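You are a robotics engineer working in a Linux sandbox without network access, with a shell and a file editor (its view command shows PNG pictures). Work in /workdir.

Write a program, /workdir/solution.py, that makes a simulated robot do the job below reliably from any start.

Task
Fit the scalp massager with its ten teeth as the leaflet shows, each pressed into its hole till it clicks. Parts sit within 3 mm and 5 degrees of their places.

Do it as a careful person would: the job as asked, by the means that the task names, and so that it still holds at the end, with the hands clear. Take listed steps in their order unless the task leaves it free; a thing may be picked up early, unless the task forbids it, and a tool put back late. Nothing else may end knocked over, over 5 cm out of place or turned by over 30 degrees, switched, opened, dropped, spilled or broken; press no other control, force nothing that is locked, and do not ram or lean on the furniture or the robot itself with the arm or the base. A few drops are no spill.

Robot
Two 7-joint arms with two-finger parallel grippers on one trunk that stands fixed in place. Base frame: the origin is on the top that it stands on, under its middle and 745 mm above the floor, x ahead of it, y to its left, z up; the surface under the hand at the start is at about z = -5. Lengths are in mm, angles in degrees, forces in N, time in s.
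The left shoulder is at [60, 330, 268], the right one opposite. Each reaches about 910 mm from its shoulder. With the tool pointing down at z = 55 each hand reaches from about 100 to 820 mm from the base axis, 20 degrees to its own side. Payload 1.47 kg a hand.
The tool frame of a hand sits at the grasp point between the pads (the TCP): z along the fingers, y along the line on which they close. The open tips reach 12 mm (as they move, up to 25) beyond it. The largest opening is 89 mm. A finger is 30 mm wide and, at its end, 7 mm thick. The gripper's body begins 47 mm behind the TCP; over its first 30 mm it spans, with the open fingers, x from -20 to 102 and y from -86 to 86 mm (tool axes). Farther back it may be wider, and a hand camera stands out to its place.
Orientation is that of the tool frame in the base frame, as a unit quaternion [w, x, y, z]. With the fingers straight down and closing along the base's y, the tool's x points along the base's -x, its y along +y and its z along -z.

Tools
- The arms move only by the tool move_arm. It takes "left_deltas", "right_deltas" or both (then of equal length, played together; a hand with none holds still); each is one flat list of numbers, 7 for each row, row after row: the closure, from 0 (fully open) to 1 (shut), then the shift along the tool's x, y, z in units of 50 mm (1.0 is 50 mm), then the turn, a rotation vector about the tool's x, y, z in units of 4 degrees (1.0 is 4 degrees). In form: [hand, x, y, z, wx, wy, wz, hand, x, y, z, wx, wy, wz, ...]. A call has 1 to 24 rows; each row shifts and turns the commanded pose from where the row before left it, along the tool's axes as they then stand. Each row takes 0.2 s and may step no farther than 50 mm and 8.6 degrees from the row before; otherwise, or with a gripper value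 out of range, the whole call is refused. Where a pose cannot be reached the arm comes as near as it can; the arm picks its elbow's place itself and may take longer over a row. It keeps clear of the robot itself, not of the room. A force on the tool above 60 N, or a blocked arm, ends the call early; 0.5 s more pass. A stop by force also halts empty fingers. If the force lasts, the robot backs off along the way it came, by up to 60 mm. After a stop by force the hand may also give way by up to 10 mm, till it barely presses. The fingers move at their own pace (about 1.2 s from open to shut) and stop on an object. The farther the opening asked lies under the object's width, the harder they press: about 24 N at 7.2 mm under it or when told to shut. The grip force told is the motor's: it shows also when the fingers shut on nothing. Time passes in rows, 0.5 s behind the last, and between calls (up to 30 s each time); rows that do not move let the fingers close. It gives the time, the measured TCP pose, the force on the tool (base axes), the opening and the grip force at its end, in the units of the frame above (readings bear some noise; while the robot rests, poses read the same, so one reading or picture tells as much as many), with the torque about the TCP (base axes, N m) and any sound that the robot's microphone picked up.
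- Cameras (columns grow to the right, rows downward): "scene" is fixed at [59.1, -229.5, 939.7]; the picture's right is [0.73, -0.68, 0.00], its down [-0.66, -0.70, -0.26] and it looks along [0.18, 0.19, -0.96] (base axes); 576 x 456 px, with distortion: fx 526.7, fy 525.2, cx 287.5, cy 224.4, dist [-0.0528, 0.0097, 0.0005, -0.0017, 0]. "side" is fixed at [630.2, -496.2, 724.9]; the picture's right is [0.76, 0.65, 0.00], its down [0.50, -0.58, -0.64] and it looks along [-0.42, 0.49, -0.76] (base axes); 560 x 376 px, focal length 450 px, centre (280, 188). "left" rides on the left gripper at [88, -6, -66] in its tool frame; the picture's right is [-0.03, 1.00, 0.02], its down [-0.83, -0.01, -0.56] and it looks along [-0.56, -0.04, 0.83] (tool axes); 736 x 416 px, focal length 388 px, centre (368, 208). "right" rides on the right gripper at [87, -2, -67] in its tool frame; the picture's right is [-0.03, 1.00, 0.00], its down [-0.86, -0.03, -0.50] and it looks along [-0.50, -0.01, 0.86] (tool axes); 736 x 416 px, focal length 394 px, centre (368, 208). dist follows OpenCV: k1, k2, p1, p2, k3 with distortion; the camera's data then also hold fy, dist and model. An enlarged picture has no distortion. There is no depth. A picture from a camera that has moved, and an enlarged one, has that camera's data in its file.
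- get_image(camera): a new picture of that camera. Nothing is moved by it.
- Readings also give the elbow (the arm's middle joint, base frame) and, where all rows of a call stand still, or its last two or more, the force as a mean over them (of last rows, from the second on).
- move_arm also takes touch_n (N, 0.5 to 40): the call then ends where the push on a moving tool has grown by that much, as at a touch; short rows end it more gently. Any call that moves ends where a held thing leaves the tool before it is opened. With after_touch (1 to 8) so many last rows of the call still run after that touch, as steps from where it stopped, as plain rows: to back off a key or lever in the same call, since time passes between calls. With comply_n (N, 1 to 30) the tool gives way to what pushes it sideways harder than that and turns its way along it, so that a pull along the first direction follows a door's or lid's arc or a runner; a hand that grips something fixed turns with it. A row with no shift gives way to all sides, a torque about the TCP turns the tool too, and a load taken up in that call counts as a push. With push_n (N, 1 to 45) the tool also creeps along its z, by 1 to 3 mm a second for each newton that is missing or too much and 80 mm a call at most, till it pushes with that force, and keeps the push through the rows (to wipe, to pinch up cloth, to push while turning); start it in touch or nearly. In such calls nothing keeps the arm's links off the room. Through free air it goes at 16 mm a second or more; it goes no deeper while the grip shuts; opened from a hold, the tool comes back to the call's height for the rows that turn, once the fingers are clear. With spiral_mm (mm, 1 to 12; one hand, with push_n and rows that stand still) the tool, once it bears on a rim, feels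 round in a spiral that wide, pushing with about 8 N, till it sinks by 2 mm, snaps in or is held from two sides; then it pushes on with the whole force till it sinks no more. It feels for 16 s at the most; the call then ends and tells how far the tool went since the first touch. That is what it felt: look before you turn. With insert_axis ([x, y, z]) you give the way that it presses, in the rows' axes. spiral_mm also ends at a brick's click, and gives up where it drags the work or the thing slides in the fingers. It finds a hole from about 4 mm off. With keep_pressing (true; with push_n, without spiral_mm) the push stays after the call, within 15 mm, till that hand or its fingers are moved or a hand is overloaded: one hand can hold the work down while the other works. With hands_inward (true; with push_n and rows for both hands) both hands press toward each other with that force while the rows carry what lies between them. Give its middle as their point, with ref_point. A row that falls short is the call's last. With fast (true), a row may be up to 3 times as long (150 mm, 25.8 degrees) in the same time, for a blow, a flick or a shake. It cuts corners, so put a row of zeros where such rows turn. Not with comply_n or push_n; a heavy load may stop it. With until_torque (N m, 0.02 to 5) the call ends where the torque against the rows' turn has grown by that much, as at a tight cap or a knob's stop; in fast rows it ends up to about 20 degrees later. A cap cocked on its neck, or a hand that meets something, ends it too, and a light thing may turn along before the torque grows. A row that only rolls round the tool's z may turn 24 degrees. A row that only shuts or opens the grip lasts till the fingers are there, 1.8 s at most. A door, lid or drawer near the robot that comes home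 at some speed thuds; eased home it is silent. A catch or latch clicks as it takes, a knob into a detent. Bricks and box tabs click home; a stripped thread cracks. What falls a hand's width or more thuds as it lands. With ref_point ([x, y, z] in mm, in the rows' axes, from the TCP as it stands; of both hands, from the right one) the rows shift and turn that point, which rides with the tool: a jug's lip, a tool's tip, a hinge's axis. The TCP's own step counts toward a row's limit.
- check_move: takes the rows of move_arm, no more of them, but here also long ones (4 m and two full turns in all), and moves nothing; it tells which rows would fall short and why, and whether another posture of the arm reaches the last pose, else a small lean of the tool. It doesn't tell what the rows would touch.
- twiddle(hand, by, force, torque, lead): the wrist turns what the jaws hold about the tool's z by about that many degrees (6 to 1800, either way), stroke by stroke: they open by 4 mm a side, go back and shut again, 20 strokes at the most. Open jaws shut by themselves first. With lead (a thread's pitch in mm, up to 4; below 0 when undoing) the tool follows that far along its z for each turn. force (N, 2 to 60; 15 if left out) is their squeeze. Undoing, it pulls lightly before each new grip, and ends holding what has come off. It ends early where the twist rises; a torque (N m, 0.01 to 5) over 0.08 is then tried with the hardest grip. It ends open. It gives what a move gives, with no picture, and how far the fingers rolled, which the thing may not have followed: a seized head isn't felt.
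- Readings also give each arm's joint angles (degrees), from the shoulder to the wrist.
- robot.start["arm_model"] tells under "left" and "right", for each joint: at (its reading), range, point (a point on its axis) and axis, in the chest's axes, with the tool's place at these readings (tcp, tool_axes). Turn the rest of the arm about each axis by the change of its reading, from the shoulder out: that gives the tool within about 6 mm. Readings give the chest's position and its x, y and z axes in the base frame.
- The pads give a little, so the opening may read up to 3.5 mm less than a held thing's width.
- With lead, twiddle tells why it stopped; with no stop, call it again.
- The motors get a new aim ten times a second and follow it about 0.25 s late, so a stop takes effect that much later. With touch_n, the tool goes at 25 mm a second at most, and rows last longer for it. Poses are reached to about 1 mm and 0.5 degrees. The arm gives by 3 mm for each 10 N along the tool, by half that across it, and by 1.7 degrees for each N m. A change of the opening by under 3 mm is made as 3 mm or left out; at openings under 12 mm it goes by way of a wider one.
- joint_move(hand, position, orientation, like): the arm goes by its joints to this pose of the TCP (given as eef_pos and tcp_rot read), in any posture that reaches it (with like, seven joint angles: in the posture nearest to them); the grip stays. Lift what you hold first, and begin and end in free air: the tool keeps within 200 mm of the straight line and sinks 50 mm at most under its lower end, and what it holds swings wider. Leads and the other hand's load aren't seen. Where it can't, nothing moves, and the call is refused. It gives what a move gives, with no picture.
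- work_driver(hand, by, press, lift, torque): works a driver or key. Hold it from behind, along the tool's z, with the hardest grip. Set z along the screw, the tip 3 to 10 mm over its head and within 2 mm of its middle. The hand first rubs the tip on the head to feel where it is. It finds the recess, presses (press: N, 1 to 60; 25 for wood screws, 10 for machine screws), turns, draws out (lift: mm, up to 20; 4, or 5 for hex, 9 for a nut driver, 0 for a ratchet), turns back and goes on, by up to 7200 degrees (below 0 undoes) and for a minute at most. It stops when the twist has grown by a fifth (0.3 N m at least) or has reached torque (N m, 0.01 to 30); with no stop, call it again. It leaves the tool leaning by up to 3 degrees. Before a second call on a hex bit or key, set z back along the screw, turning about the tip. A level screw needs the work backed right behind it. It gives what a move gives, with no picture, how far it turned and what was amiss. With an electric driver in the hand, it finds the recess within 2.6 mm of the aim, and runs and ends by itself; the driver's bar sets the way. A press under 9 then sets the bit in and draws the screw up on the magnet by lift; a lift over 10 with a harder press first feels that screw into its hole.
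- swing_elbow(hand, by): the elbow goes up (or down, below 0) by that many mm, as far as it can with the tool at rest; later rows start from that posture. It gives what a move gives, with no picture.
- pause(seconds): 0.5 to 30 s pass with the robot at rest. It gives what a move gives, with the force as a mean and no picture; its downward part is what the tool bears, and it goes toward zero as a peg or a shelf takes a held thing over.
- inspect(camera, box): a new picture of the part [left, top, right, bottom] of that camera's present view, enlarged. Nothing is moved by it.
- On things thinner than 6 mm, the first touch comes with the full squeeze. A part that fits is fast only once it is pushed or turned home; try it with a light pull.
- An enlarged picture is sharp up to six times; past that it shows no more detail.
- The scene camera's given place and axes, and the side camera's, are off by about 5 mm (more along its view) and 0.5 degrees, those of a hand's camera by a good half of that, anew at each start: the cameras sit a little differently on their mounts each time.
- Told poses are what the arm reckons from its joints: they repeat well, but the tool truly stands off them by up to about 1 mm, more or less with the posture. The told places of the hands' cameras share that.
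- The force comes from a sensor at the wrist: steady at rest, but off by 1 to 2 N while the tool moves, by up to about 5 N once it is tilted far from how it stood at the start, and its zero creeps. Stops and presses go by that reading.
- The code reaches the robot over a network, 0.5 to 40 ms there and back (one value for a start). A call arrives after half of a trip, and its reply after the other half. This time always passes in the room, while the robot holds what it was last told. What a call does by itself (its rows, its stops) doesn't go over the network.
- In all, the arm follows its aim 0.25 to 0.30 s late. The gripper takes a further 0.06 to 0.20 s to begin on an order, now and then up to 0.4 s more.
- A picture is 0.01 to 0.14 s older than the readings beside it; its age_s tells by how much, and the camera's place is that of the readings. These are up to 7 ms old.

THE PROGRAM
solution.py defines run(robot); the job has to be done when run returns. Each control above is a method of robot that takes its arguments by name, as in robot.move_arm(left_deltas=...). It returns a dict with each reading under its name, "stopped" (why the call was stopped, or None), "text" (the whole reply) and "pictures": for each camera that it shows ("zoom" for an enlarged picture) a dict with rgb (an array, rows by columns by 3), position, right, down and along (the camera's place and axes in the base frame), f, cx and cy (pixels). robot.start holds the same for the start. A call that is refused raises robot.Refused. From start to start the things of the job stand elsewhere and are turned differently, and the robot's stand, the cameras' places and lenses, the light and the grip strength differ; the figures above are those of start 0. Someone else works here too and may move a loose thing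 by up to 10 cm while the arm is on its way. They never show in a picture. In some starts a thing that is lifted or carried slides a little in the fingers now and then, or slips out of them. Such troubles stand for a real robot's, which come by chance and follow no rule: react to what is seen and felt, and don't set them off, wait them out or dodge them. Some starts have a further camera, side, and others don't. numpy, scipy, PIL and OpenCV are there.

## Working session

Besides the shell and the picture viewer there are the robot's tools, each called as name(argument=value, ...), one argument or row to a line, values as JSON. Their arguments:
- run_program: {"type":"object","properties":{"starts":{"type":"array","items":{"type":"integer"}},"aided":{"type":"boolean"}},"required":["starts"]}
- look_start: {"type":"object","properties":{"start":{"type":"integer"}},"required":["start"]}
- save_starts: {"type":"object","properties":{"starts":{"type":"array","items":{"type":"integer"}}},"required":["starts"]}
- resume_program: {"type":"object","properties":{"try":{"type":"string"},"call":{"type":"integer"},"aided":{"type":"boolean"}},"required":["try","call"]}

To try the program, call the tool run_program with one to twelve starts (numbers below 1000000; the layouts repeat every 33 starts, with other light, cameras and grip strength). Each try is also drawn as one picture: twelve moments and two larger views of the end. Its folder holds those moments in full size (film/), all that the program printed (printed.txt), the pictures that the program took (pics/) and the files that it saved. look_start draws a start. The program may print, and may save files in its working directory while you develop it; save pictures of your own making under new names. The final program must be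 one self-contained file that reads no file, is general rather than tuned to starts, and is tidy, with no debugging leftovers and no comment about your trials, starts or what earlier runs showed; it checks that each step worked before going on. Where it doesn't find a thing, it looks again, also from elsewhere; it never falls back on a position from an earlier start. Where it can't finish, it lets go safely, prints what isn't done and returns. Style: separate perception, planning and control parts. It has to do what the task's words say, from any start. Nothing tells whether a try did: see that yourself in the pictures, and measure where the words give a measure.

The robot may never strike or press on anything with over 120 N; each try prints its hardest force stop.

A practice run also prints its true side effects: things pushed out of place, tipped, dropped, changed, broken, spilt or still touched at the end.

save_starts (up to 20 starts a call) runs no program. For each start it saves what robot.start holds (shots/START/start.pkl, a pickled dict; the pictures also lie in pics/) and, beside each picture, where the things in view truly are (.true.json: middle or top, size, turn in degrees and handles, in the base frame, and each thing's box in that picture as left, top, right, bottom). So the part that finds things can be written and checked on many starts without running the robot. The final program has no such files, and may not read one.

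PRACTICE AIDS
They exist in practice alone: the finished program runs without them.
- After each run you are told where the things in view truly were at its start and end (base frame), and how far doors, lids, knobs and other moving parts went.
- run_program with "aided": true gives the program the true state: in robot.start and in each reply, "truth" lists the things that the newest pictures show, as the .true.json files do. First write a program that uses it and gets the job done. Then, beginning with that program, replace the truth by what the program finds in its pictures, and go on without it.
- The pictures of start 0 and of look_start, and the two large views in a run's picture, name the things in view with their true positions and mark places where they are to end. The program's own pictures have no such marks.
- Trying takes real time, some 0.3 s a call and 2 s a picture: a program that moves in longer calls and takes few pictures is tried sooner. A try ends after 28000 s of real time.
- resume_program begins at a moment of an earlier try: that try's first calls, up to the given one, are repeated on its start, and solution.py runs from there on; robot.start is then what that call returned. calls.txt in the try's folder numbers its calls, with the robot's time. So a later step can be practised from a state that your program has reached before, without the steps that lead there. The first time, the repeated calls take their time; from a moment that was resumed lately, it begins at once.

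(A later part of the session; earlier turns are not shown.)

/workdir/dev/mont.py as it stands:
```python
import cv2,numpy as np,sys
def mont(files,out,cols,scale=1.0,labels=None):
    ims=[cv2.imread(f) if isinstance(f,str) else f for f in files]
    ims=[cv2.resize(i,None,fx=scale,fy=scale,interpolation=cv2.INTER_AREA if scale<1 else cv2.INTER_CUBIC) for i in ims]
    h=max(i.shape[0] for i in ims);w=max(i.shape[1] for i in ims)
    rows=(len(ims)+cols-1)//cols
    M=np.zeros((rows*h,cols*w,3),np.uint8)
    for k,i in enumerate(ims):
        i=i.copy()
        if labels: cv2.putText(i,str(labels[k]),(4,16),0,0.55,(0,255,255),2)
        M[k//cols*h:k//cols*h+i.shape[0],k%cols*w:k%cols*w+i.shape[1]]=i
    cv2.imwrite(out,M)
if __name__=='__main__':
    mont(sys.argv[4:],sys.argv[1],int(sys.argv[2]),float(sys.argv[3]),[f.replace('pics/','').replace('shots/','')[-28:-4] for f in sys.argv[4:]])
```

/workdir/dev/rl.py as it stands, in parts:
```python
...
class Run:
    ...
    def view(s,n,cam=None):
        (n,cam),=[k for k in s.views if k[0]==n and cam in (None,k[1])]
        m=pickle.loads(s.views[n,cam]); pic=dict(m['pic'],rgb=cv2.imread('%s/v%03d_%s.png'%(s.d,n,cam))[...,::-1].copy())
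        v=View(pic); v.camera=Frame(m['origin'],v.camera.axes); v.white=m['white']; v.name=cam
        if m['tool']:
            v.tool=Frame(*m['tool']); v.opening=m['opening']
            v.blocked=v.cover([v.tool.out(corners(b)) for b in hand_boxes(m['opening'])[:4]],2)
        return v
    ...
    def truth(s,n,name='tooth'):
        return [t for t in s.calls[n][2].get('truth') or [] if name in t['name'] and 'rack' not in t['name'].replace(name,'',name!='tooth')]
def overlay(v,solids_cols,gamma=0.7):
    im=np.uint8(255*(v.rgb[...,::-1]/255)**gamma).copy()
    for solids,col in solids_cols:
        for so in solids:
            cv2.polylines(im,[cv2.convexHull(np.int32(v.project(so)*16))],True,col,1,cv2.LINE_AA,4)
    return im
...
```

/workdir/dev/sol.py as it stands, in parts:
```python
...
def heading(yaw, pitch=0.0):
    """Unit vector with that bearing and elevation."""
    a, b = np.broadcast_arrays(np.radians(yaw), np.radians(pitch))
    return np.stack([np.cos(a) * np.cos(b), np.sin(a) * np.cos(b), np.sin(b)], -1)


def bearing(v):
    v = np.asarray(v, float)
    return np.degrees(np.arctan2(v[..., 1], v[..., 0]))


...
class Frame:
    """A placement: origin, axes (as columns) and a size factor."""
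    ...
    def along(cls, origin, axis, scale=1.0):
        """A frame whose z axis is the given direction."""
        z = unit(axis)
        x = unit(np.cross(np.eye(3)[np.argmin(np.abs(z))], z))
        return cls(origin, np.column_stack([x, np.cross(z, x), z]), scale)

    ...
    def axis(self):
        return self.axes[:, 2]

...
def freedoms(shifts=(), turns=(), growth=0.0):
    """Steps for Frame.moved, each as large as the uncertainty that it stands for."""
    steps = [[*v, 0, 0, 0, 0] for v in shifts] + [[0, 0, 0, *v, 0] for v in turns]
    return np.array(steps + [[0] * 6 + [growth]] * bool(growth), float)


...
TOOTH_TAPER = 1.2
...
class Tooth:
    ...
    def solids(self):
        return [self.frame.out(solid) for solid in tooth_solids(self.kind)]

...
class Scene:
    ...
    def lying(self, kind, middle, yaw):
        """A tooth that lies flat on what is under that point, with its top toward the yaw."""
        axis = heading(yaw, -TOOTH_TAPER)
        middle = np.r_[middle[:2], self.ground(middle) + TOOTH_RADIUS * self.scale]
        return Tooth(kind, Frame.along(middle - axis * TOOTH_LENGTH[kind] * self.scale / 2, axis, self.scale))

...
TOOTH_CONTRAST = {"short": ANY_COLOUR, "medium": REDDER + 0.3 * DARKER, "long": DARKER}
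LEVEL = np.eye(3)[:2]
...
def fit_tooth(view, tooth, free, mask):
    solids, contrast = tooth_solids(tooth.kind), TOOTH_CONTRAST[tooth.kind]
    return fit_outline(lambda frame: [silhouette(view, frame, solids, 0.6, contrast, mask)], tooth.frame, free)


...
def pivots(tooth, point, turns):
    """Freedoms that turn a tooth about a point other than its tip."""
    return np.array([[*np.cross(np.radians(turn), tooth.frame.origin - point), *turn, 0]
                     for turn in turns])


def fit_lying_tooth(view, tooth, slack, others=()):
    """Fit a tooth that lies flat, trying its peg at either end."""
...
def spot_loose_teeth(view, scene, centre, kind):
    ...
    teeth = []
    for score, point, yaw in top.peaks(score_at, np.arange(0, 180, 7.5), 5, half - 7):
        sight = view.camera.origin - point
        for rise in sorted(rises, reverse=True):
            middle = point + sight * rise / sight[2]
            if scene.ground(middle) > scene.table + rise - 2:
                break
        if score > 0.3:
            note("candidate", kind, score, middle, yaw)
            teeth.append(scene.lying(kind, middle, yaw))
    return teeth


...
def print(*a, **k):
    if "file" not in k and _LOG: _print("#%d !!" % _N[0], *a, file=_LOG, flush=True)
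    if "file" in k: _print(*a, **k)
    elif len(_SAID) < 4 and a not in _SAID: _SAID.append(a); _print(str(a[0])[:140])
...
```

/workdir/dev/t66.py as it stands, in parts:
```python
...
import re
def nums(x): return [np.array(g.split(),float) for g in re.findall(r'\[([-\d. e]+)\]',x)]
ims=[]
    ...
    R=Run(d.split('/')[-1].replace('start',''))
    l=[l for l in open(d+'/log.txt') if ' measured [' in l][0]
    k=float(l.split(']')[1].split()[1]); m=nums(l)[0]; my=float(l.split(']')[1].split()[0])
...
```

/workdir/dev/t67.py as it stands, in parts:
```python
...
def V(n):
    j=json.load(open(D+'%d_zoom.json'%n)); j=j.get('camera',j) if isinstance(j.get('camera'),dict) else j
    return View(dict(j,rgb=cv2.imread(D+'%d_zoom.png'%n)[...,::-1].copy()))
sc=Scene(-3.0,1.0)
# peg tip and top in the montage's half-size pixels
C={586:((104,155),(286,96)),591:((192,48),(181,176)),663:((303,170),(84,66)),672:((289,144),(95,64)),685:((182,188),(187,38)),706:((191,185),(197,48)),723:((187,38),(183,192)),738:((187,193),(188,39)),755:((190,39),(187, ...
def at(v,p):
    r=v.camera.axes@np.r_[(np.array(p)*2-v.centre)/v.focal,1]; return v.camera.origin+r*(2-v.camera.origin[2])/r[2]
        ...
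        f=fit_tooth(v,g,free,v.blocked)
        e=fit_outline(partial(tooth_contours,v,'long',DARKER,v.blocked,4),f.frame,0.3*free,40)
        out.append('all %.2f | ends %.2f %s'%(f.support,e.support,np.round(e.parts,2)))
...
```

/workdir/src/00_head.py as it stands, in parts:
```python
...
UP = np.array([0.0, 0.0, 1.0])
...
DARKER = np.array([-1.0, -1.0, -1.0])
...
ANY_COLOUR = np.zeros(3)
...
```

```bash
cd /workdir/dev; cat >> t67.py <<'E'
ims=[]
for n in (663,738,723,586):
    a,b=C[n]; v=V(n); A,B=at(v,a),at(v,b); g=sc.lying('long',(A+B)/2,bearing(B-A))
    free=np.vstack([freedoms([*2*LEVEL,0.4*UP]),pivots(g,g.middle,[5*UP])])
    f=fit_tooth(v,g,free,v.blocked); ims.append(overlay(v,[(Tooth('long',f.frame).solids(),(0,255,0))],0.6))
mont(ims,'m417b.png',2,0.8)
E
python t67.py >/dev/null
```

```text
(no output)
```

View /workdir/dev/m417b.png

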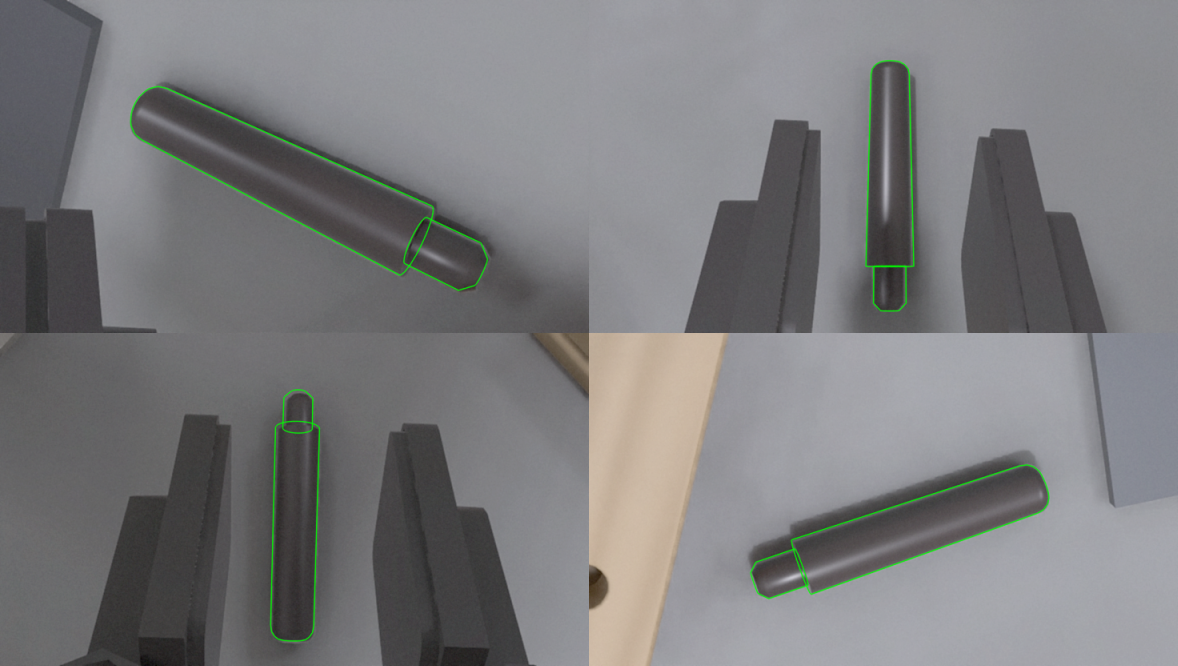

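```bash
cd /workdir/dev; sed -e "s/^sc=Scene(-3.0,1.0)/sc=Scene(-3.0,1.0); TOOTH_CONTRAST['long']=ANY_COLOUR/" -e "s/'long',DARKER/'long',ANY_COLOUR/" t67.py > t68.py; python t68.py | cut -c1-130
cat > t69.py <<'E'
from rl import *
import re,sol
def nums(x): return [np.array(g.split(),float) for g in re.findall(r'\[([-\d. e]+)\]',x)]
rows=[]
for d in sorted(glob.glob('../runs/0[234]*_start*')):
    try: txt=open(d+'/log.txt').read()
    except: continue
    if 'candidate long' not in txt or ' measured [' not in txt: continue
    try: R=Run(d.split('/')[-1].replace('start',''))
    except Exception: continue
    kind=None
    for l in txt.split('\n'):
        if ' measured [' in l: k=float(l.split(']')[1].split()[1]); m=nums(l)[0]
        if ' candidate ' in l: kind=l.split()[2]
        if kind=='long' and (' confirm [[' in l or ' lying [[' in l):
            n=int(l.split()[0][1:]); mid=nums(l)[0]; yaw=float(l.split(']')[1].split()[0])
            try: v=R.view(n)
            except Exception: continue
            ax=heading(yaw,-TOOTH_TAPER); g=Tooth('long',Frame.along(mid-ax*27.5*k,ax,k))
            T=[t for t in R.truth(n) if 'long' in t['name']]; dist=min([np.linalg.norm(t['centre']-mid) for t in T]+[99]) if R.calls[n][2].get('truth') else -1
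            o=[]
            for c in (DARKER,ANY_COLOUR):
                TOOTH_CONTRAST['long']=c; f=fit_lying_tooth(v,g,2.5); o+=[round(f.support,2),int(f.frame.axis@ax>0),round(float(np.linalg.norm(Tooth('long',f.frame).middle-mid)),1)]
            rows.append((d[8:].replace('_start','_'),n,round(float(dist)),*o))
rows.sort(key=lambda r:-r[6]); print(len(rows))
for r in rows:
    if r[6]>0.42: print(*r)
E
timeout 550 python t69.py | tail -60
```

```text
586 len 55.0   RIGHT all 0.91 | ends 0.86 [0.8 0.8 1. ]   WRONG all 0.57 | ends 0.50 [0.4 0.5 0.6]
591 len 60.1   RIGHT all 0.70 | ends 0.66 [0.8 0.2 0.8]   WRONG all 0.54 | ends 0.48 [0.4 0.5 0.5]
663 len 56.2   RIGHT all 0.90 | ends 0.84 [0.8 0.8 0.9]   WRONG all 0.56 | ends 0.48 [0.5 0.3 0.6]
672 len 56.3   RIGHT all 0.91 | ends 0.86 [0.8 0.8 0.9]   WRONG all 0.56 | ends 0.47 [0.3 0.5 0.6]
685 len 54.7   RIGHT all 0.68 | ends 0.64 [0.6 0.6 0.7]   WRONG all 0.57 | ends 0.53 [0.6 0.4 0.6]
706 len 55.1   RIGHT all 0.78 | ends 0.74 [0.8 0.6 0.8]   WRONG all 0.60 | ends 0.53 [0.5 0.4 0.7]
723 len 55.0   RIGHT all 0.67 | ends 0.64 [0.6 0.6 0.7]   WRONG all 0.57 | ends 0.53 [0.5 0.3 0.6]
738 len 54.6   RIGHT all 0.89 | ends 0.86 [0.8 0.9 0.9]   WRONG all 0.59 | ends 0.52 [0.4 0.4 0.7]
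755 len 54.6   RIGHT all 0.67 | ends 0.63 [0.6 0.6 0.7]   WRONG all 0.55 | ends 0.51 [0.5 0.3 0.6]
765 len 52.4   RIGHT all 0.74 | ends 0.63 [0.4 0.9 0.8]   WRONG all 0.56 | ends 0.43 [0.2 0.4 0.7]
771 len 54.8   RIGHT all 0.69 | ends 0.66 [0.7 0.4 0.8]   WRONG all 0.56 | ends 0.49 [0.4 0.4 0.7]
025_45 578 96 0.57 0 4.6 0.57 0 4.6
026_54 674 3 0.63 0 7.1 0.57 1 0.0
041_318 440 -1 0.57 1 0.0 0.57 1 0.1
025_47 667 72 0.56 0 0.0 0.56 0 0.0
033_252 463 -1 0.55 1 0.1 0.56 1 0.1
035_254 378 -1 0.4 0 8.3 0.56 0 8.2
035_254 411 -1 0.51 0 2.9 0.55 1 4.0
025_47 657 45 0.34 1 1.7 0.54 1 6.8
033_252 479 -1 0.53 1 0.0 0.54 1 0.0
035_254 410 -1 0.42 1 3.0 0.54 0 0.3
025_45 581 83 0.51 1 2.0 0.53 1 1.2
025_47 686 40 0.51 1 1.9 0.53 1 5.1
025_47 699 68 0.52 0 2.5 0.53 0 2.4
025_47 731 63 0.45 1 0.0 0.52 0 4.8
025_47 742 44 0.38 1 0.2 0.52 0 4.3
033_252 480 -1 0.51 0 0.4 0.52 0 0.4
025_47 756 43 0.4 0 4.6 0.51 1 4.4
033_252 481 -1 0.5 0 0.9 0.51 0 0.9
025_37 721 37 0.48 1 0.1 0.5 0 0.2
025_47 687 59 0.49 0 0.2 0.5 0 0.3
025_47 732 48 0.43 1 2.0 0.5 0 5.0
025_47 744 63 0.41 1 2.3 0.5 0 5.8
025_58 600 72 0.5 1 0.0 0.5 1 0.1
041_318 441 -1 0.49 1 1.1 0.5 1 1.0
025_37 723 48 0.46 0 2.7 0.49 1 0.1
025_47 688 41 0.48 1 0.5 0.49 1 1.2
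025_47 697 51 0.47 1 1.0 0.49 0 0.9
025_47 720 42 0.47 1 0.1 0.49 1 0.1
025_47 721 46 0.47 1 0.2 0.49 1 0.6
025_47 722 71 0.49 1 0.0 0.49 1 0.1
025_47 743 45 0.42 0 0.7 0.49 0 5.6
025_37 724 24 0.48 1 2.2 0.48 1 1.1
025_47 711 69 0.48 1 1.2 0.48 1 1.3
025_47 729 40 0.45 1 0.1 0.48 0 4.8
032_114 577 -1 0.48 1 0.1 0.48 1 0.1
025_45 579 72 0.44 1 0.5 0.47 1 1.2
025_47 684 53 0.47 1 0.1 0.47 0 1.9
025_47 730 39 0.43 1 0.1 0.47 1 4.8
035_254 375 -1 0.41 1 6.2 0.47 1 6.0
035_254 476 -1 0.45 1 3.0 0.47 1 4.1
025_35 446 99 0.38 1 0.3 0.46 0 3.3
025_47 595 99 0.31 1 0.3 0.46 1 0.3
025_47 600 72 0.45 1 0.1 0.46 1 0.1
025_47 650 71 0.47 1 0.1 0.46 1 0.1
025_47 733 83 0.39 1 1.9 0.46 1 5.5
025_47 753 44 0.44 1 1.4 0.46 1 3.3
035_254 377 -1 0.38 1 2.0 0.46 1 2.0
035_289 561 -1 0.45 1 2.9 0.46 1 2.5
025_47 599 35 0.44 1 0.0 0.45 0 3.0
025_47 651 36 0.44 1 0.1 0.45 1 0.1
025_47 652 44 0.44 1 1.2 0.44 1 1.2
025_47 669 39 0.44 1 1.7 0.44 1 1.7
025_47 591 99 0.29 0 0.7 0.43 0 0.8
025_47 601 42 0.42 0 3.4 0.43 0 3.4
025_47 633 36 0.43 1 0.1 0.43 1 0.1
025_47 635 39 0.42 1 0.3 0.43 0 0.5
025_47 643 99 0.43 0 0.6 0.43 0 0.6
025_47 685 53 0.42 1 0.8 0.43 1 0.8
025_58 601 22 0.23 1 3.2 0.43 0 1.7
033_252 447 -1 0.42 1 0.0 0.43 0 0.3
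```

```bash
cd /workdir; md5sum solution.py dev/final_v1.py; wc -l solution.py; grep -n "TOOTH_CONTRAST" -r src; cd dev; timeout 550 python t69.py | head -40
```

```text
6cd24c0ae901d5b79c7a3c5624b8a442  solution.py
6cd24c0ae901d5b79c7a3c5624b8a442  dev/final_v1.py
2802 solution.py
src/40_measure.py:5:TOOTH_CONTRAST = {"short": ANY_COLOUR, "medium": REDDER + 0.3 * DARKER, "long": DARKER}
src/40_measure.py:60:    solids, contrast = tooth_solids(tooth.kind), TOOTH_CONTRAST[tooth.kind]
src/45_stray.py:85:    return fit_outline(partial(tooth_contours, view, tooth.kind, TOOTH_CONTRAST[tooth.kind], mask, 3),
281
032_114 754 -1 0.9 1 0.0 0.9 1 0.0
032_114 732 -1 0.69 1 8.8 0.87 1 9.7
035_269 451 -1 0.65 1 0.1 0.87 1 0.1
032_114 741 -1 0.72 1 1.1 0.86 1 0.7
040_182 600 -1 0.86 1 0.2 0.86 1 0.2
032_114 461 -1 0.7 1 0.1 0.84 1 0.2
032_114 480 -1 0.7 1 0.0 0.84 1 0.2
032_114 499 -1 0.7 1 0.0 0.84 1 0.2
032_114 518 -1 0.71 1 0.1 0.84 1 0.3
032_114 537 -1 0.71 1 0.1 0.84 1 0.2
032_114 556 -1 0.71 1 0.1 0.84 1 0.2
032_114 575 -1 0.6 1 2.0 0.84 1 3.5
032_114 714 -1 0.71 1 8.8 0.84 1 9.5
032_114 345 -1 0.7 1 0.0 0.83 1 0.2
032_114 364 -1 0.7 1 0.1 0.83 1 0.2
032_114 383 -1 0.7 1 0.1 0.83 1 0.2
032_114 442 -1 0.7 1 0.1 0.83 1 0.2
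032_114 625 -1 0.73 1 0.1 0.83 1 0.2
032_114 644 -1 0.74 1 0.0 0.83 1 0.2
032_114 663 -1 0.72 1 0.1 0.83 1 0.2
032_114 695 -1 0.71 1 9.1 0.83 1 9.8
032_114 700 -1 0.72 1 0.1 0.83 1 0.2
032_114 704 -1 0.76 1 1.0 0.83 1 0.4
032_114 723 -1 0.75 1 0.6 0.83 1 0.4
032_114 404 -1 0.7 1 0.1 0.82 1 0.2
032_114 423 -1 0.7 1 0.1 0.82 1 0.2
032_114 677 -1 0.73 1 8.9 0.82 1 9.7
032_114 682 -1 0.73 1 0.1 0.82 1 0.2
032_114 768 -1 0.74 1 0.1 0.82 1 0.1
033_248 930 -1 0.82 1 0.3 0.82 1 0.3
040_182 561 -1 0.7 1 0.1 0.82 1 0.3
032_114 326 -1 0.68 1 0.1 0.81 1 0.2
032_114 667 -1 0.76 1 0.5 0.81 1 0.5
032_114 686 -1 0.78 1 0.9 0.81 1 0.5
032_114 719 -1 0.73 1 0.1 0.81 1 0.2
032_114 750 -1 0.71 1 0.2 0.81 1 0.9
026_54 649 1 0.8 1 0.2 0.8 1 0.2
026_54 659 5 0.57 0 0.9 0.8 1 4.2
032_114 648 -1 0.75 1 0.1 0.8 1 0.4
```

```bash
cd /workdir; sed -n 1,140p src/00_head.py; ls src; grep -n -i "leaflet" solution.py
```

```text
"""Fit the ten teeth of the scalp massager, in the leaflet's order.

The file has three parts: perception (models fitted to the pictures), planning
(grasps, viewpoints and routes that are in reach and clear of things) and
control (the moves, and the job with its checks). Units: mm, degrees, N.
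"""

import itertools
import math
from collections import Counter
from contextlib import suppress
from dataclasses import dataclass, field, replace
from functools import partial

import cv2
import numpy as np
from scipy import ndimage
from scipy.spatial.distance import cdist
from scipy.spatial.transform import Rotation

UP = np.array([0.0, 0.0, 1.0])

# Colour directions in which a thing differs from what lies around it.
DARKER = np.array([-1.0, -1.0, -1.0])
REDDER = np.array([1.0, -0.5, -0.5])
ANY_COLOUR = np.zeros(3)
# Brightness and two hue differences, weighted as they count toward an edge.
EDGE_COLOURS = np.array([[1 / 3, 1 / 3, 1 / 3], [1.2, -1.2, 0], [0.6, 0.6, -1.2]]).T
FAINT_EDGE = 0.012


00_head.py
05_geometry.py
10_models.py
20_view.py
30_find.py
40_measure.py
45_stray.py
50_plan.py
60_rig.py
70_job.py
1:"""Fit the ten teeth of the scalp massager, in the leaflet's order.
161:# The rows are named as in the leaflet's figures, where the handle is on the right.
164:LEAFLET_STEPS = [
176:# The leaflet's frame sits in the middle of its lower edge, with y up the page.
177:LEAFLET_SLOPE = 60.0
178:LEAFLET_BOX = ((-212, 0, -170), (212, 305, 0))
179:LEAFLET_FIGURES = np.array([(-155, 188, 0), (-45, 168, 0), (54, 163, 0), (163, 175, 0),
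326:    leaflet: Frame = None
623:def leaflet_solids(scene):
624:    return [scene.leaflet.out(corners(LEAFLET_BOX))] if scene.leaflet else []
662:    known = view.cover(leaflet_solids(scene) + scene.massager.corners())
672:def spot_leaflet(views, scene):
673:    """Score and frame of the leaflet, from the pattern of its brown figures."""
674:    marks = (LEAFLET_FIGURES[:, None] + [(-22, 3, 0), (0, 0, 0), (22, -4, 0)]).reshape(-1, 3)
675:    blank = (LEAFLET_FIGURES[:, None] + [(-20, -28, 0), (15, -32, 0), (36, 30, 0)]).reshape(-1, 3)
676:    lean = rotation([LEAFLET_SLOPE, 0, 0])
899:    known = leaflet_solids(scene) + [solid for tooth in scene.teeth() for solid in tooth.solids()]
1277:        return boxes + ([(self.scene.leaflet, LEAFLET_BOX, 6.0)] if self.scene.leaflet else [])
2181:        """Find the massager, the leaflet, the racks and the loose teeth."""
2190:            figures, scene.leaflet = spot_leaflet(list(views.values()), scene)
2196:            raise Setback("the massager and its leaflet are not in sight")
2331:        needed = sum(len(holes) for step_kind, holes in LEAFLET_STEPS if step_kind == kind)
2440:        """Follow the leaflet; a tooth that cannot be fitted ends the work, to keep the order."""
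2442:        for kind, holes in LEAFLET_STEPS:
2472:        undone = [f"{kind} tooth in {hole_name(hole)}" for kind, holes in LEAFLET_STEPS
2484:        if self.scene.leaflet and pose[2] < 180:
```

```bash
cd /workdir; sed -n 1,130p src/40_measure.py; cat src/45_stray.py; sed -n 155,182p solution.py
```

```text
# ======================================================================
# Perception: measuring things
# ======================================================================

TOOTH_CONTRAST = {"short": ANY_COLOUR, "medium": REDDER + 0.3 * DARKER, "long": DARKER}
LEVEL = np.eye(3)[:2]
MAST_FOOT = rings([(-10, 64), (70, 64)])


def fit_fingers(view):
    """Where the wide open fingers seem to be; any offset is the camera's own."""
    edges = np.array([((-14.3, 44.4, -2), (-14.3, 44.4, 8)), ((-11, 44.4, 10.95), (10, 44.4, 10.95)),
                      ((15, 47.2, 11), (15, 50.6, 11)), ((15.95, 51.4, 9), (15.95, 51.4, -4))])
    edges = np.vstack([edges, edges[:, ::-1] * [1, -1, 1]])
    points = np.vstack([np.linspace(a, b, 10) for a, b in edges])
    tangents = np.repeat(unit(edges[:, 1] - edges[:, 0]), 10, 0)
    contour = Contour(view, points, tangents, DARKER, np.zeros_like(view.blocked))
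    sight = unit(view.tool.origin - view.camera.origin)

    def best_from(guesses):
        fits = [fit_outline(lambda frame: [contour], guess, freedoms(3 * np.eye(3))) for guess in guesses]
        return max(fits, key=lambda fit: fit.support)

    rough = best_from(Frame(depth * sight).carry(view.tool) for depth in (0, -6, 6, -12, 12))
    return best_from([rough.frame])


def hidden(view, teeth):
    """Mask of what the hand and these teeth hide."""
    mask = view.blocked
    for tooth in teeth:
        mask = mask | view.cover(tooth.solids(), min(0.8 * view.pixels_per_mm(tooth.middle), 20))
    return mask


def fit_holder(views, holder, free, others=(), holes=True, starts=150):
    """Fit the massager or a rack by its outline, its empty holes and its teeth."""
    empty = [rings([(0, holder.bore)], at) for hole, at in holder.holes.items()
             if holes and hole not in holder.filled]
    standing = [tooth_solids(kind)[1] + holder.holes[hole] - PEG_LENGTH * UP
                for hole, kind in holder.filled.items()]

    def outline(frame):
        teeth = replace(holder, frame=frame).teeth()
        contours = []
        for view in views:
            mask = hidden(view, teeth + list(others))
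            contours.append(silhouette(view, frame, holder.body, 3.0, REDDER, mask))
            if empty:
                contours.append(silhouette(view, frame, empty, 0.7, DARKER, mask))
            if standing:
                contours.append(silhouette(view, frame, standing, 2.5, ANY_COLOUR,
                                           hidden(view, others)))
        return contours

    return fit_outline(outline, holder.frame, free, starts)


def fit_tooth(view, tooth, free, mask):
    solids, contrast = tooth_solids(tooth.kind), TOOTH_CONTRAST[tooth.kind]
    return fit_outline(lambda frame: [silhouette(view, frame, solids, 0.6, contrast, mask)], tooth.frame, free)


def tooth_contours(view, kind, contrast, mask, stride, frame):
    """A tooth's outline as peg, top and sides; the ends count most, as they fix it lengthwise."""
    whole = silhouette(view, frame, tooth_solids(kind), 0.3, contrast, mask)
    peg, top = whole.points[:, 2] < PEG_LENGTH + 1, whole.points[:, 2] > TOOTH_LENGTH[kind] - 3
    return [whole.part(peg), whole.part(top), whole.part(~peg & ~top & (np.arange(len(peg)) % stride == 0))]


def pivots(tooth, point, turns):
    """Freedoms that turn a tooth about a point other than its tip."""
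    return np.array([[*np.cross(np.radians(turn), tooth.frame.origin - point), *turn, 0]
                     for turn in turns])


def fit_lying_tooth(view, tooth, slack, others=()):
    """Fit a tooth that lies flat, trying its peg at either end."""
    half_turn = Frame(tooth.middle, rotation(180 * UP)).carry(Frame(-tooth.middle))
    fits = []
    for guess in (tooth, Tooth(tooth.kind, half_turn.carry(tooth.frame))):
        free = np.vstack([freedoms([*slack * LEVEL, 0.4 * UP]),
                          pivots(guess, guess.middle, [2.5 * slack * UP])])
        fits.append(fit_tooth(view, guess, free, hidden(view, others)))
    return max(fits, key=lambda fit: fit.support)


def fit_held_tooth(view, held, pinch):
    """Fit a tooth between the pads; its ends tell if it has slid or swung about the pinch."""
    y, pinch = view.tool.axes[:, 1], view.tool.out(pinch)
    outline = partial(tooth_contours, view, held.kind, ANY_COLOUR, view.blocked, 8)
    best, best_score = None, 0.0
    for swing, slack in [(0, 0.7)] + [(swing, 2.7) for swing in (0, -8, 8, -17, 17, -28, 28, -42, 42)]:
        trust = 1 / (0.87 + 0.18 * slack + abs(swing) / 40)
        if best_score > 0.85 * trust:
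            break
        swung = Frame(pinch, rotation(swing * y)).carry(Frame(-pinch)).carry(view.tool)
        guess = Tooth(held.kind, swung.carry(held.frame))
        across = np.cross(guess.frame.axis, y)
        free = np.vstack([freedoms([slack * guess.frame.axis, 0.4 * across, 0.4 * y]),
                          pivots(guess, pinch, [0.7 * slack ** 2 * y, 0.5 * across])])
        fit = fit_outline(outline, guess.frame, free, 200)
        score = trust * (fit.parts[0] + 0.1) * max(fit.parts[1] + 0.2, 0.65)    # a faint top tells nothing
        if score > best_score:
            best, best_score = fit, score
    return best


def median_tints(view, points):
    pixels = view.project(points)
    pixels = pixels[view.sees(pixels)]
    return np.median(np.array(tints(view.sample(pixels[None])[0])), 1) if len(pixels) > 4 else None


def fit_top(view, holder, hole, kind, slack):
    """Fit a holder by the round top of a tooth in one hole, or by the rim of the empty hole."""
    at = holder.holes[hole]

    def outline(frame):
        if kind is None:
            return [silhouette(view, frame, [rings([(0, holder.bore)], at)], 0.5, DARKER, view.blocked)]
        whole = silhouette(view, frame, [tooth_solids(kind)[1] + at - PEG_LENGTH * UP], 0.4,
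                           ANY_COLOUR, view.blocked)
        return [whole.part(whole.points[:, 2] > TOOTH_LENGTH[kind] - PEG_LENGTH - 2.7)]

    return fit_outline(outline, holder.frame, freedoms(slack * LEVEL), int(30 * slack))


def read_hole(view, holder, hole, slack):
    """What a hole holds, by shape and colour: evidence, kind of tooth or None, and the holder's place."""
# ======================================================================
# Perception: a dropped tooth, which may stand, lean or sit in a hole
# ======================================================================

def stray_likeness(view, scene, centre, kind):
    """For each pixel, how much it looks like a tooth of that kind which is not yet known."""
    size = view.pixels_per_mm(centre)
    colours = cv2.GaussianBlur(view.rgb, (0, 0), 0.6 * size) / view.white
    likeness = tooth_likeness(kind, colours, view.blocked == 0, size)
    if kind != "long":
        unlike_wood = np.stack(tints(colours), -1) @ ((-1.5, -1.5, 1.0) if kind == "short" else (1.0, -0.5, 0.0))
        for holder in scene.holders():
            wood = view.cover([holder.frame.out(solid) for solid in holder.body], 1) > 0
            if wood.any():
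                likeness[wood] *= ramp(unlike_wood[wood] - np.median(unlike_wood[wood]), 0.08, 0.22)
    likeness[hidden(view, [tooth for tooth in scene.teeth() if tooth.kind == kind]) > 0] = 0
    likeness = np.maximum(likeness, np.float32(0.25) * hidden(view, scene.teeth()))
    return cv2.GaussianBlur(likeness, (0, 0), 1.5 * size)


def likeness_at(view, likeness, points):
    return cv2.remap(likeness, view.project(points).astype(np.float32), None, cv2.INTER_LINEAR,
                     borderValue=0.25)


def rod_scores(maps, rods, length):
    """How well teeth, given as rows (middle, axis), match the likeness in all views."""
    middles, axes = rods[:, None, :3], unit(rods[:, None, 3:])
    inside = middles + np.linspace(PEG_LENGTH + 1 - length / 2, length / 2 - 3, 8)[:, None] * axes
    ends = middles + np.array([[-1], [1]]) * (length / 2 + 4) * axes
    total = 0.0
    for view, likeness in maps:
        side = 8.5 * unit(np.cross(axes, middles - view.camera.origin))
        total += sum(weight * likeness_at(view, likeness, points).mean(1) for weight, points in (
            (1.0, inside), (-0.4, inside + side), (-0.4, inside - side), (-0.3, ends)))
    return total / len(maps)


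def variants(scene, kind, middle, axis):
    """A rod as a tooth either way round: where it is, and resting on what is under it."""
    half = TOOTH_LENGTH[kind] * scene.scale / 2
    rods = [(middle, axis), (middle, -axis)]
    if abs(axis[2]) > 0.95:
        rods.append((np.r_[middle[:2], scene.ground(middle) + half], UP))
    teeth = [Tooth(kind, Frame.along(centre - half * way, way, scene.scale)) for centre, way in rods]
    return teeth + [scene.lying(kind, middle, bearing(way)) for _, way in rods if abs(way[2]) < 0.2]


def spot_stray_teeth(views, scene, centre, kind):
    """Rough guesses at a tooth: in any empty hole, or wherever the views agree on a rod."""
    length, random = TOOTH_LENGTH[kind] * scene.scale, np.random.default_rng(0)
    maps = [(view, stray_likeness(view, scene, centre, kind)) for view in views]
    teeth = [holder.seated(hole, kind) for holder in scene.holders()
             for hole in holder.holes if hole not in holder.filled]
    span = np.arange(-120, 121, 3)
    space = np.stack(grid(span + centre[0], span + centre[1], scene.table + np.arange(5, 66, 3)), -1)
    evidence = sum(likeness_at(view, likeness - cv2.GaussianBlur(likeness, (0, 0), 8 * view.pixels_per_mm(centre)),
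                               space.reshape(len(span), -1, 3)).ravel() for view, likeness in maps)
    for _ in range(4):
        seeds = space[np.argsort(-evidence)[:300]]
        axes = unit(random.normal(size=(80 * len(seeds), 3)))
        rods = np.c_[np.repeat(seeds, 80, 0) + axes * random.uniform(-0.4, 0.4, (len(axes), 1)) * length, axes]
        for spread in (1.0, 0.6, 0.3, 0.0):
            best = rods[np.argsort(-rod_scores(maps, rods, length))[:20]]
            rods = (best + spread * random.normal(size=(100, 1, 6)) * [3, 3, 3, 0.15, 0.15, 0.15]).reshape(-1, 6)
        teeth += variants(scene, kind, rods[0, :3], unit(rods[0, 3:]))
        evidence[np.linalg.norm(space - rods[0, :3], axis=1) < length / 2] = 0
    scores = rod_scores(maps, np.array([np.r_[tooth.middle, tooth.frame.axis] for tooth in teeth]), length)
    return [tooth for tooth, score in zip(teeth, scores) if score > 0.25]


def fit_stray_tooth(view, scene, tooth, slack):
    """Fit a tooth across the line of sight, less what is inside or behind the holders."""
    centres = tooth.balls()[:, :3]
    back = unit(view.camera.origin - tooth.middle)
    rays = centres[:, None] + np.arange(0, 45, 3)[:, None] * back
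    behind = np.any([box_distance(frame.into(rays), box).min(1) < 0 for frame, box in scene.blocks()], 0)
    mask = view.cover([centre + rings([(-4, 4), (0, 6), (4, 4)]) for centre in centres[behind]])
    side = unit(np.cross(tooth.frame.axis, back))
    free = np.vstack([freedoms([slack * side, 1.5 * slack * np.cross(side, back)]),
                      slack * pivots(tooth, tooth.middle, [2 * np.cross(side, tooth.frame.axis), 1.5 * side])])
    range_ = np.linalg.norm(tooth.middle - view.camera.origin)
    mask |= hidden(view, [other for other in scene.teeth()
                          if np.linalg.norm(other.below_top(0) - view.camera.origin) < range_ + 5])
    return fit_outline(partial(tooth_contours, view, tooth.kind, TOOTH_CONTRAST[tooth.kind], mask, 3),
                       tooth.frame, free)


def triangulate(views, points, weights):
    """The place nearest to the rays from the cameras through the points."""
    rays = [unit(point - view.camera.origin) for view, point in zip(views, points)]
    across = [weight * (1.002 * np.eye(3) - np.outer(ray, ray)) for ray, weight in zip(rays, weights)]
    return np.linalg.solve(sum(across), sum(a @ point for a, point in zip(across, points)))


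def locate_stray_tooth(views, scene, guesses, least_support):
    """The tooth, near one of the guesses, whose outline shows best in all views; or None."""
    best, best_support = None, least_support
    for tooth in guesses if len(views) > 1 else ():
        for slack in (2.5, 1.0, 0.5):
            fits = [fit_stray_tooth(view, scene, tooth, slack) for view in views]
            weights = [fit.support ** 4 * fit.count + 1e-3 for fit in fits]
            tip, top = (triangulate(views, [fit.frame.out(height * UP) for fit in fits], weights)
                        for height in (0, TOOTH_LENGTH[tooth.kind]))
            axis = unit(top - tip)
            tooth = Tooth(tooth.kind, Frame.along((tip + top - axis * tooth.length) / 2, axis, scene.scale))
        support = (sum(fit.support * fit.count for fit in fits) / (sum(fit.count for fit in fits) + 15)
                   - abs(np.linalg.norm(top - tip) - tooth.length) / 20)
        note("   guess", tooth.middle, bearing(axis), axis[2], support, [fit.support for fit in fits], [fit.count for fit in fits])
        if support > best_support:
            best, best_support = tooth, support
    return best


TOOTH_RADIUS = 5.0
TOOTH_TAPER = 1.2
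PEG_LENGTH = 9.0
FREE_DEPTH = 6.5        # a peg slides in about this far before it has to be pressed

# The massager's frame sits in the middle of its top, with x toward the handle.
# The rows are named as in the leaflet's figures, where the handle is on the right.
MASSAGER_HEIGHT = 16.0
MAT_HEIGHT = 4.0
LEAFLET_STEPS = [
    ("short", [("far", 3), ("near", 3)]),
    ("medium", [("far", 2), ("far", 4)]),
    ("medium", [("near", 2), ("near", 4)]),
    ("long", [("far", 1), ("far", 5)]),
    ("long", [("near", 1), ("near", 5)]),
]

# A rack's frame sits in the middle of its top, with x along its long side.
RACK_HEIGHT = 19.0
RACK_WITH_TEETH = ((-65, -40, -19), (65, 40, 30))

# The leaflet's frame sits in the middle of its lower edge, with y up the page.
LEAFLET_SLOPE = 60.0
LEAFLET_BOX = ((-212, 0, -170), (212, 305, 0))
LEAFLET_FIGURES = np.array([(-155, 188, 0), (-45, 168, 0), (54, 163, 0), (163, 175, 0),
                            (-155, 44, 0), (-53, 47, 0), (50, 62, 0), (146, 63, 0)], float)

# Each arm's column stands on a plate, whose frame sits under the shoulder.
```

```bash
cd /workdir/dev; cat t69.py; timeout 550 python t69.py > t69.out; sed -n 41,110p t69.out
```

```text
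from rl import *
import re,sol
def nums(x): return [np.array(g.split(),float) for g in re.findall(r'\[([-\d. e]+)\]',x)]
rows=[]
for d in sorted(glob.glob('../runs/0[234]*_start*')):
    try: txt=open(d+'/log.txt').read()
    except: continue
    if 'candidate long' not in txt or ' measured [' not in txt: continue
    try: R=Run(d.split('/')[-1].replace('start',''))
    except Exception: continue
    kind=None
    for l in txt.split('\n'):
        if ' measured [' in l: k=float(l.split(']')[1].split()[1]); m=nums(l)[0]
        if ' candidate ' in l: kind=l.split()[2]
        if kind=='long' and (' confirm [[' in l or ' lying [[' in l):
            n=int(l.split()[0][1:]); mid=nums(l)[0]; yaw=float(l.split(']')[1].split()[0])
            try: v=R.view(n)
            except Exception: continue
            ax=heading(yaw,-TOOTH_TAPER); g=Tooth('long',Frame.along(mid-ax*27.5*k,ax,k))
            T=[t for t in R.truth(n) if 'long' in t['name']]; dist=min([np.linalg.norm(t['centre']-mid) for t in T]+[99]) if R.calls[n][2].get('truth') else -1
            o=[]
            for c in (DARKER,ANY_COLOUR):
                TOOTH_CONTRAST['long']=c; f=fit_lying_tooth(v,g,2.5); o+=[round(f.support,2),int(f.frame.axis@ax>0),round(float(np.linalg.norm(Tooth('long',f.frame).middle-mid)),1)]
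            rows.append((d[8:].replace('_start','_'),n,round(float(dist)),*o))
rows.sort(key=lambda r:-r[6]); print(len(rows))
for r in rows:
    if r[6]>0.42: print(*r)
032_114 737 -1 0.79 1 0.1 0.8 1 0.2
033_252 446 -1 0.61 0 0.5 0.8 0 0.4
032_114 620 -1 0.73 1 9.2 0.79 1 9.7
032_114 639 -1 0.76 1 8.8 0.79 1 9.7
032_114 658 -1 0.78 1 8.9 0.78 1 8.9
035_269 393 -1 0.58 0 0.5 0.78 0 0.5
032_114 629 -1 0.75 1 0.1 0.77 1 0.4
033_248 894 -1 0.75 1 0.3 0.77 1 0.2
032_114 551 -1 0.72 1 9.1 0.76 1 9.3
032_114 570 -1 0.73 1 9.2 0.76 1 9.7
033_252 548 -1 0.64 1 0.5 0.76 1 0.2
032_114 513 -1 0.71 1 9.0 0.75 1 9.5
033_252 649 -1 0.75 1 0.3 0.75 1 0.3
035_289 620 -1 0.65 1 0.2 0.75 1 0.4
032_114 532 -1 0.72 1 9.2 0.74 1 9.6
032_114 560 -1 0.72 1 0.1 0.74 1 0.3
032_114 610 -1 0.73 1 0.1 0.74 1 0.3
035_269 445 -1 0.53 1 0.1 0.74 1 0.2
040_182 584 -1 0.74 1 0.4 0.74 1 0.4
033_252 567 -1 0.72 1 0.2 0.73 1 0.1
033_252 645 -1 0.73 1 0.3 0.73 1 0.3
035_269 430 -1 0.57 1 0.2 0.73 1 0.6
035_289 604 -1 0.62 1 0.3 0.73 1 0.3
032_114 541 -1 0.7 1 0.1 0.72 1 0.2
033_248 921 -1 0.72 1 0.2 0.72 1 0.2
035_289 591 -1 0.59 0 3.5 0.72 0 3.3
032_114 522 -1 0.7 1 0.1 0.71 1 0.2
033_252 464 -1 0.52 0 1.1 0.71 1 3.5
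035_269 458 -1 0.62 1 0.4 0.71 1 0.1
035_289 632 -1 0.71 1 0.1 0.71 1 0.1
032_114 465 -1 0.69 1 0.1 0.7 1 0.2
032_114 484 -1 0.7 1 0.2 0.7 1 0.2
032_114 503 -1 0.69 1 0.1 0.7 1 0.3
032_114 446 -1 0.69 1 0.1 0.69 1 0.1
032_114 456 -1 0.68 1 9.2 0.69 1 9.3
033_252 562 -1 0.69 1 0.2 0.69 1 0.2
041_318 476 -1 0.68 0 4.8 0.69 0 4.8
032_114 389 -1 0.68 1 0.1 0.68 1 0.1
032_114 408 -1 0.68 1 0.1 0.68 1 0.2
032_114 427 -1 0.68 1 0.2 0.68 1 0.2
032_114 330 -1 0.67 1 0.2 0.67 1 0.2
032_114 349 -1 0.67 1 0.2 0.67 1 0.2
032_114 368 -1 0.67 1 0.1 0.67 1 0.1
033_248 906 -1 0.6 1 0.0 0.67 1 0.1
026_54 737 5 0.66 1 0.1 0.66 1 0.1
035_289 599 -1 0.52 1 0.1 0.66 1 0.1
040_182 570 -1 0.58 1 0.1 0.66 1 0.1
026_54 681 5 0.6 1 0.6 0.63 1 0.3
026_54 721 1 0.62 1 3.0 0.63 1 2.7
035_289 560 -1 0.59 0 0.2 0.63 0 0.5
025_47 671 54 0.6 1 2.6 0.6 1 2.7
033_252 477 -1 0.6 1 0.2 0.6 1 0.2
026_54 742 6 0.58 1 0.7 0.59 1 1.9
025_45 578 96 0.57 0 4.6 0.57 0 4.6
026_54 674 3 0.63 0 7.1 0.57 1 0.0
041_318 440 -1 0.57 1 0.0 0.57 1 0.1
025_47 667 72 0.56 0 0.0 0.56 0 0.0
033_252 463 -1 0.55 1 0.1 0.56 1 0.1
035_254 378 -1 0.4 0 8.3 0.56 0 8.2
035_254 411 -1 0.51 0 2.9 0.55 1 4.0
025_47 657 45 0.34 1 1.7 0.54 1 6.8
033_252 479 -1 0.53 1 0.0 0.54 1 0.0
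035_254 410 -1 0.42 1 3.0 0.54 0 0.3
025_45 581 83 0.51 1 2.0 0.53 1 1.2
025_47 686 40 0.51 1 1.9 0.53 1 5.1
025_47 699 68 0.52 0 2.5 0.53 0 2.4
025_47 731 63 0.45 1 0.0 0.52 0 4.8
025_47 742 44 0.38 1 0.2 0.52 0 4.3
033_252 480 -1 0.51 0 0.4 0.52 0 0.4
025_47 756 43 0.4 0 4.6 0.51 1 4.4
```

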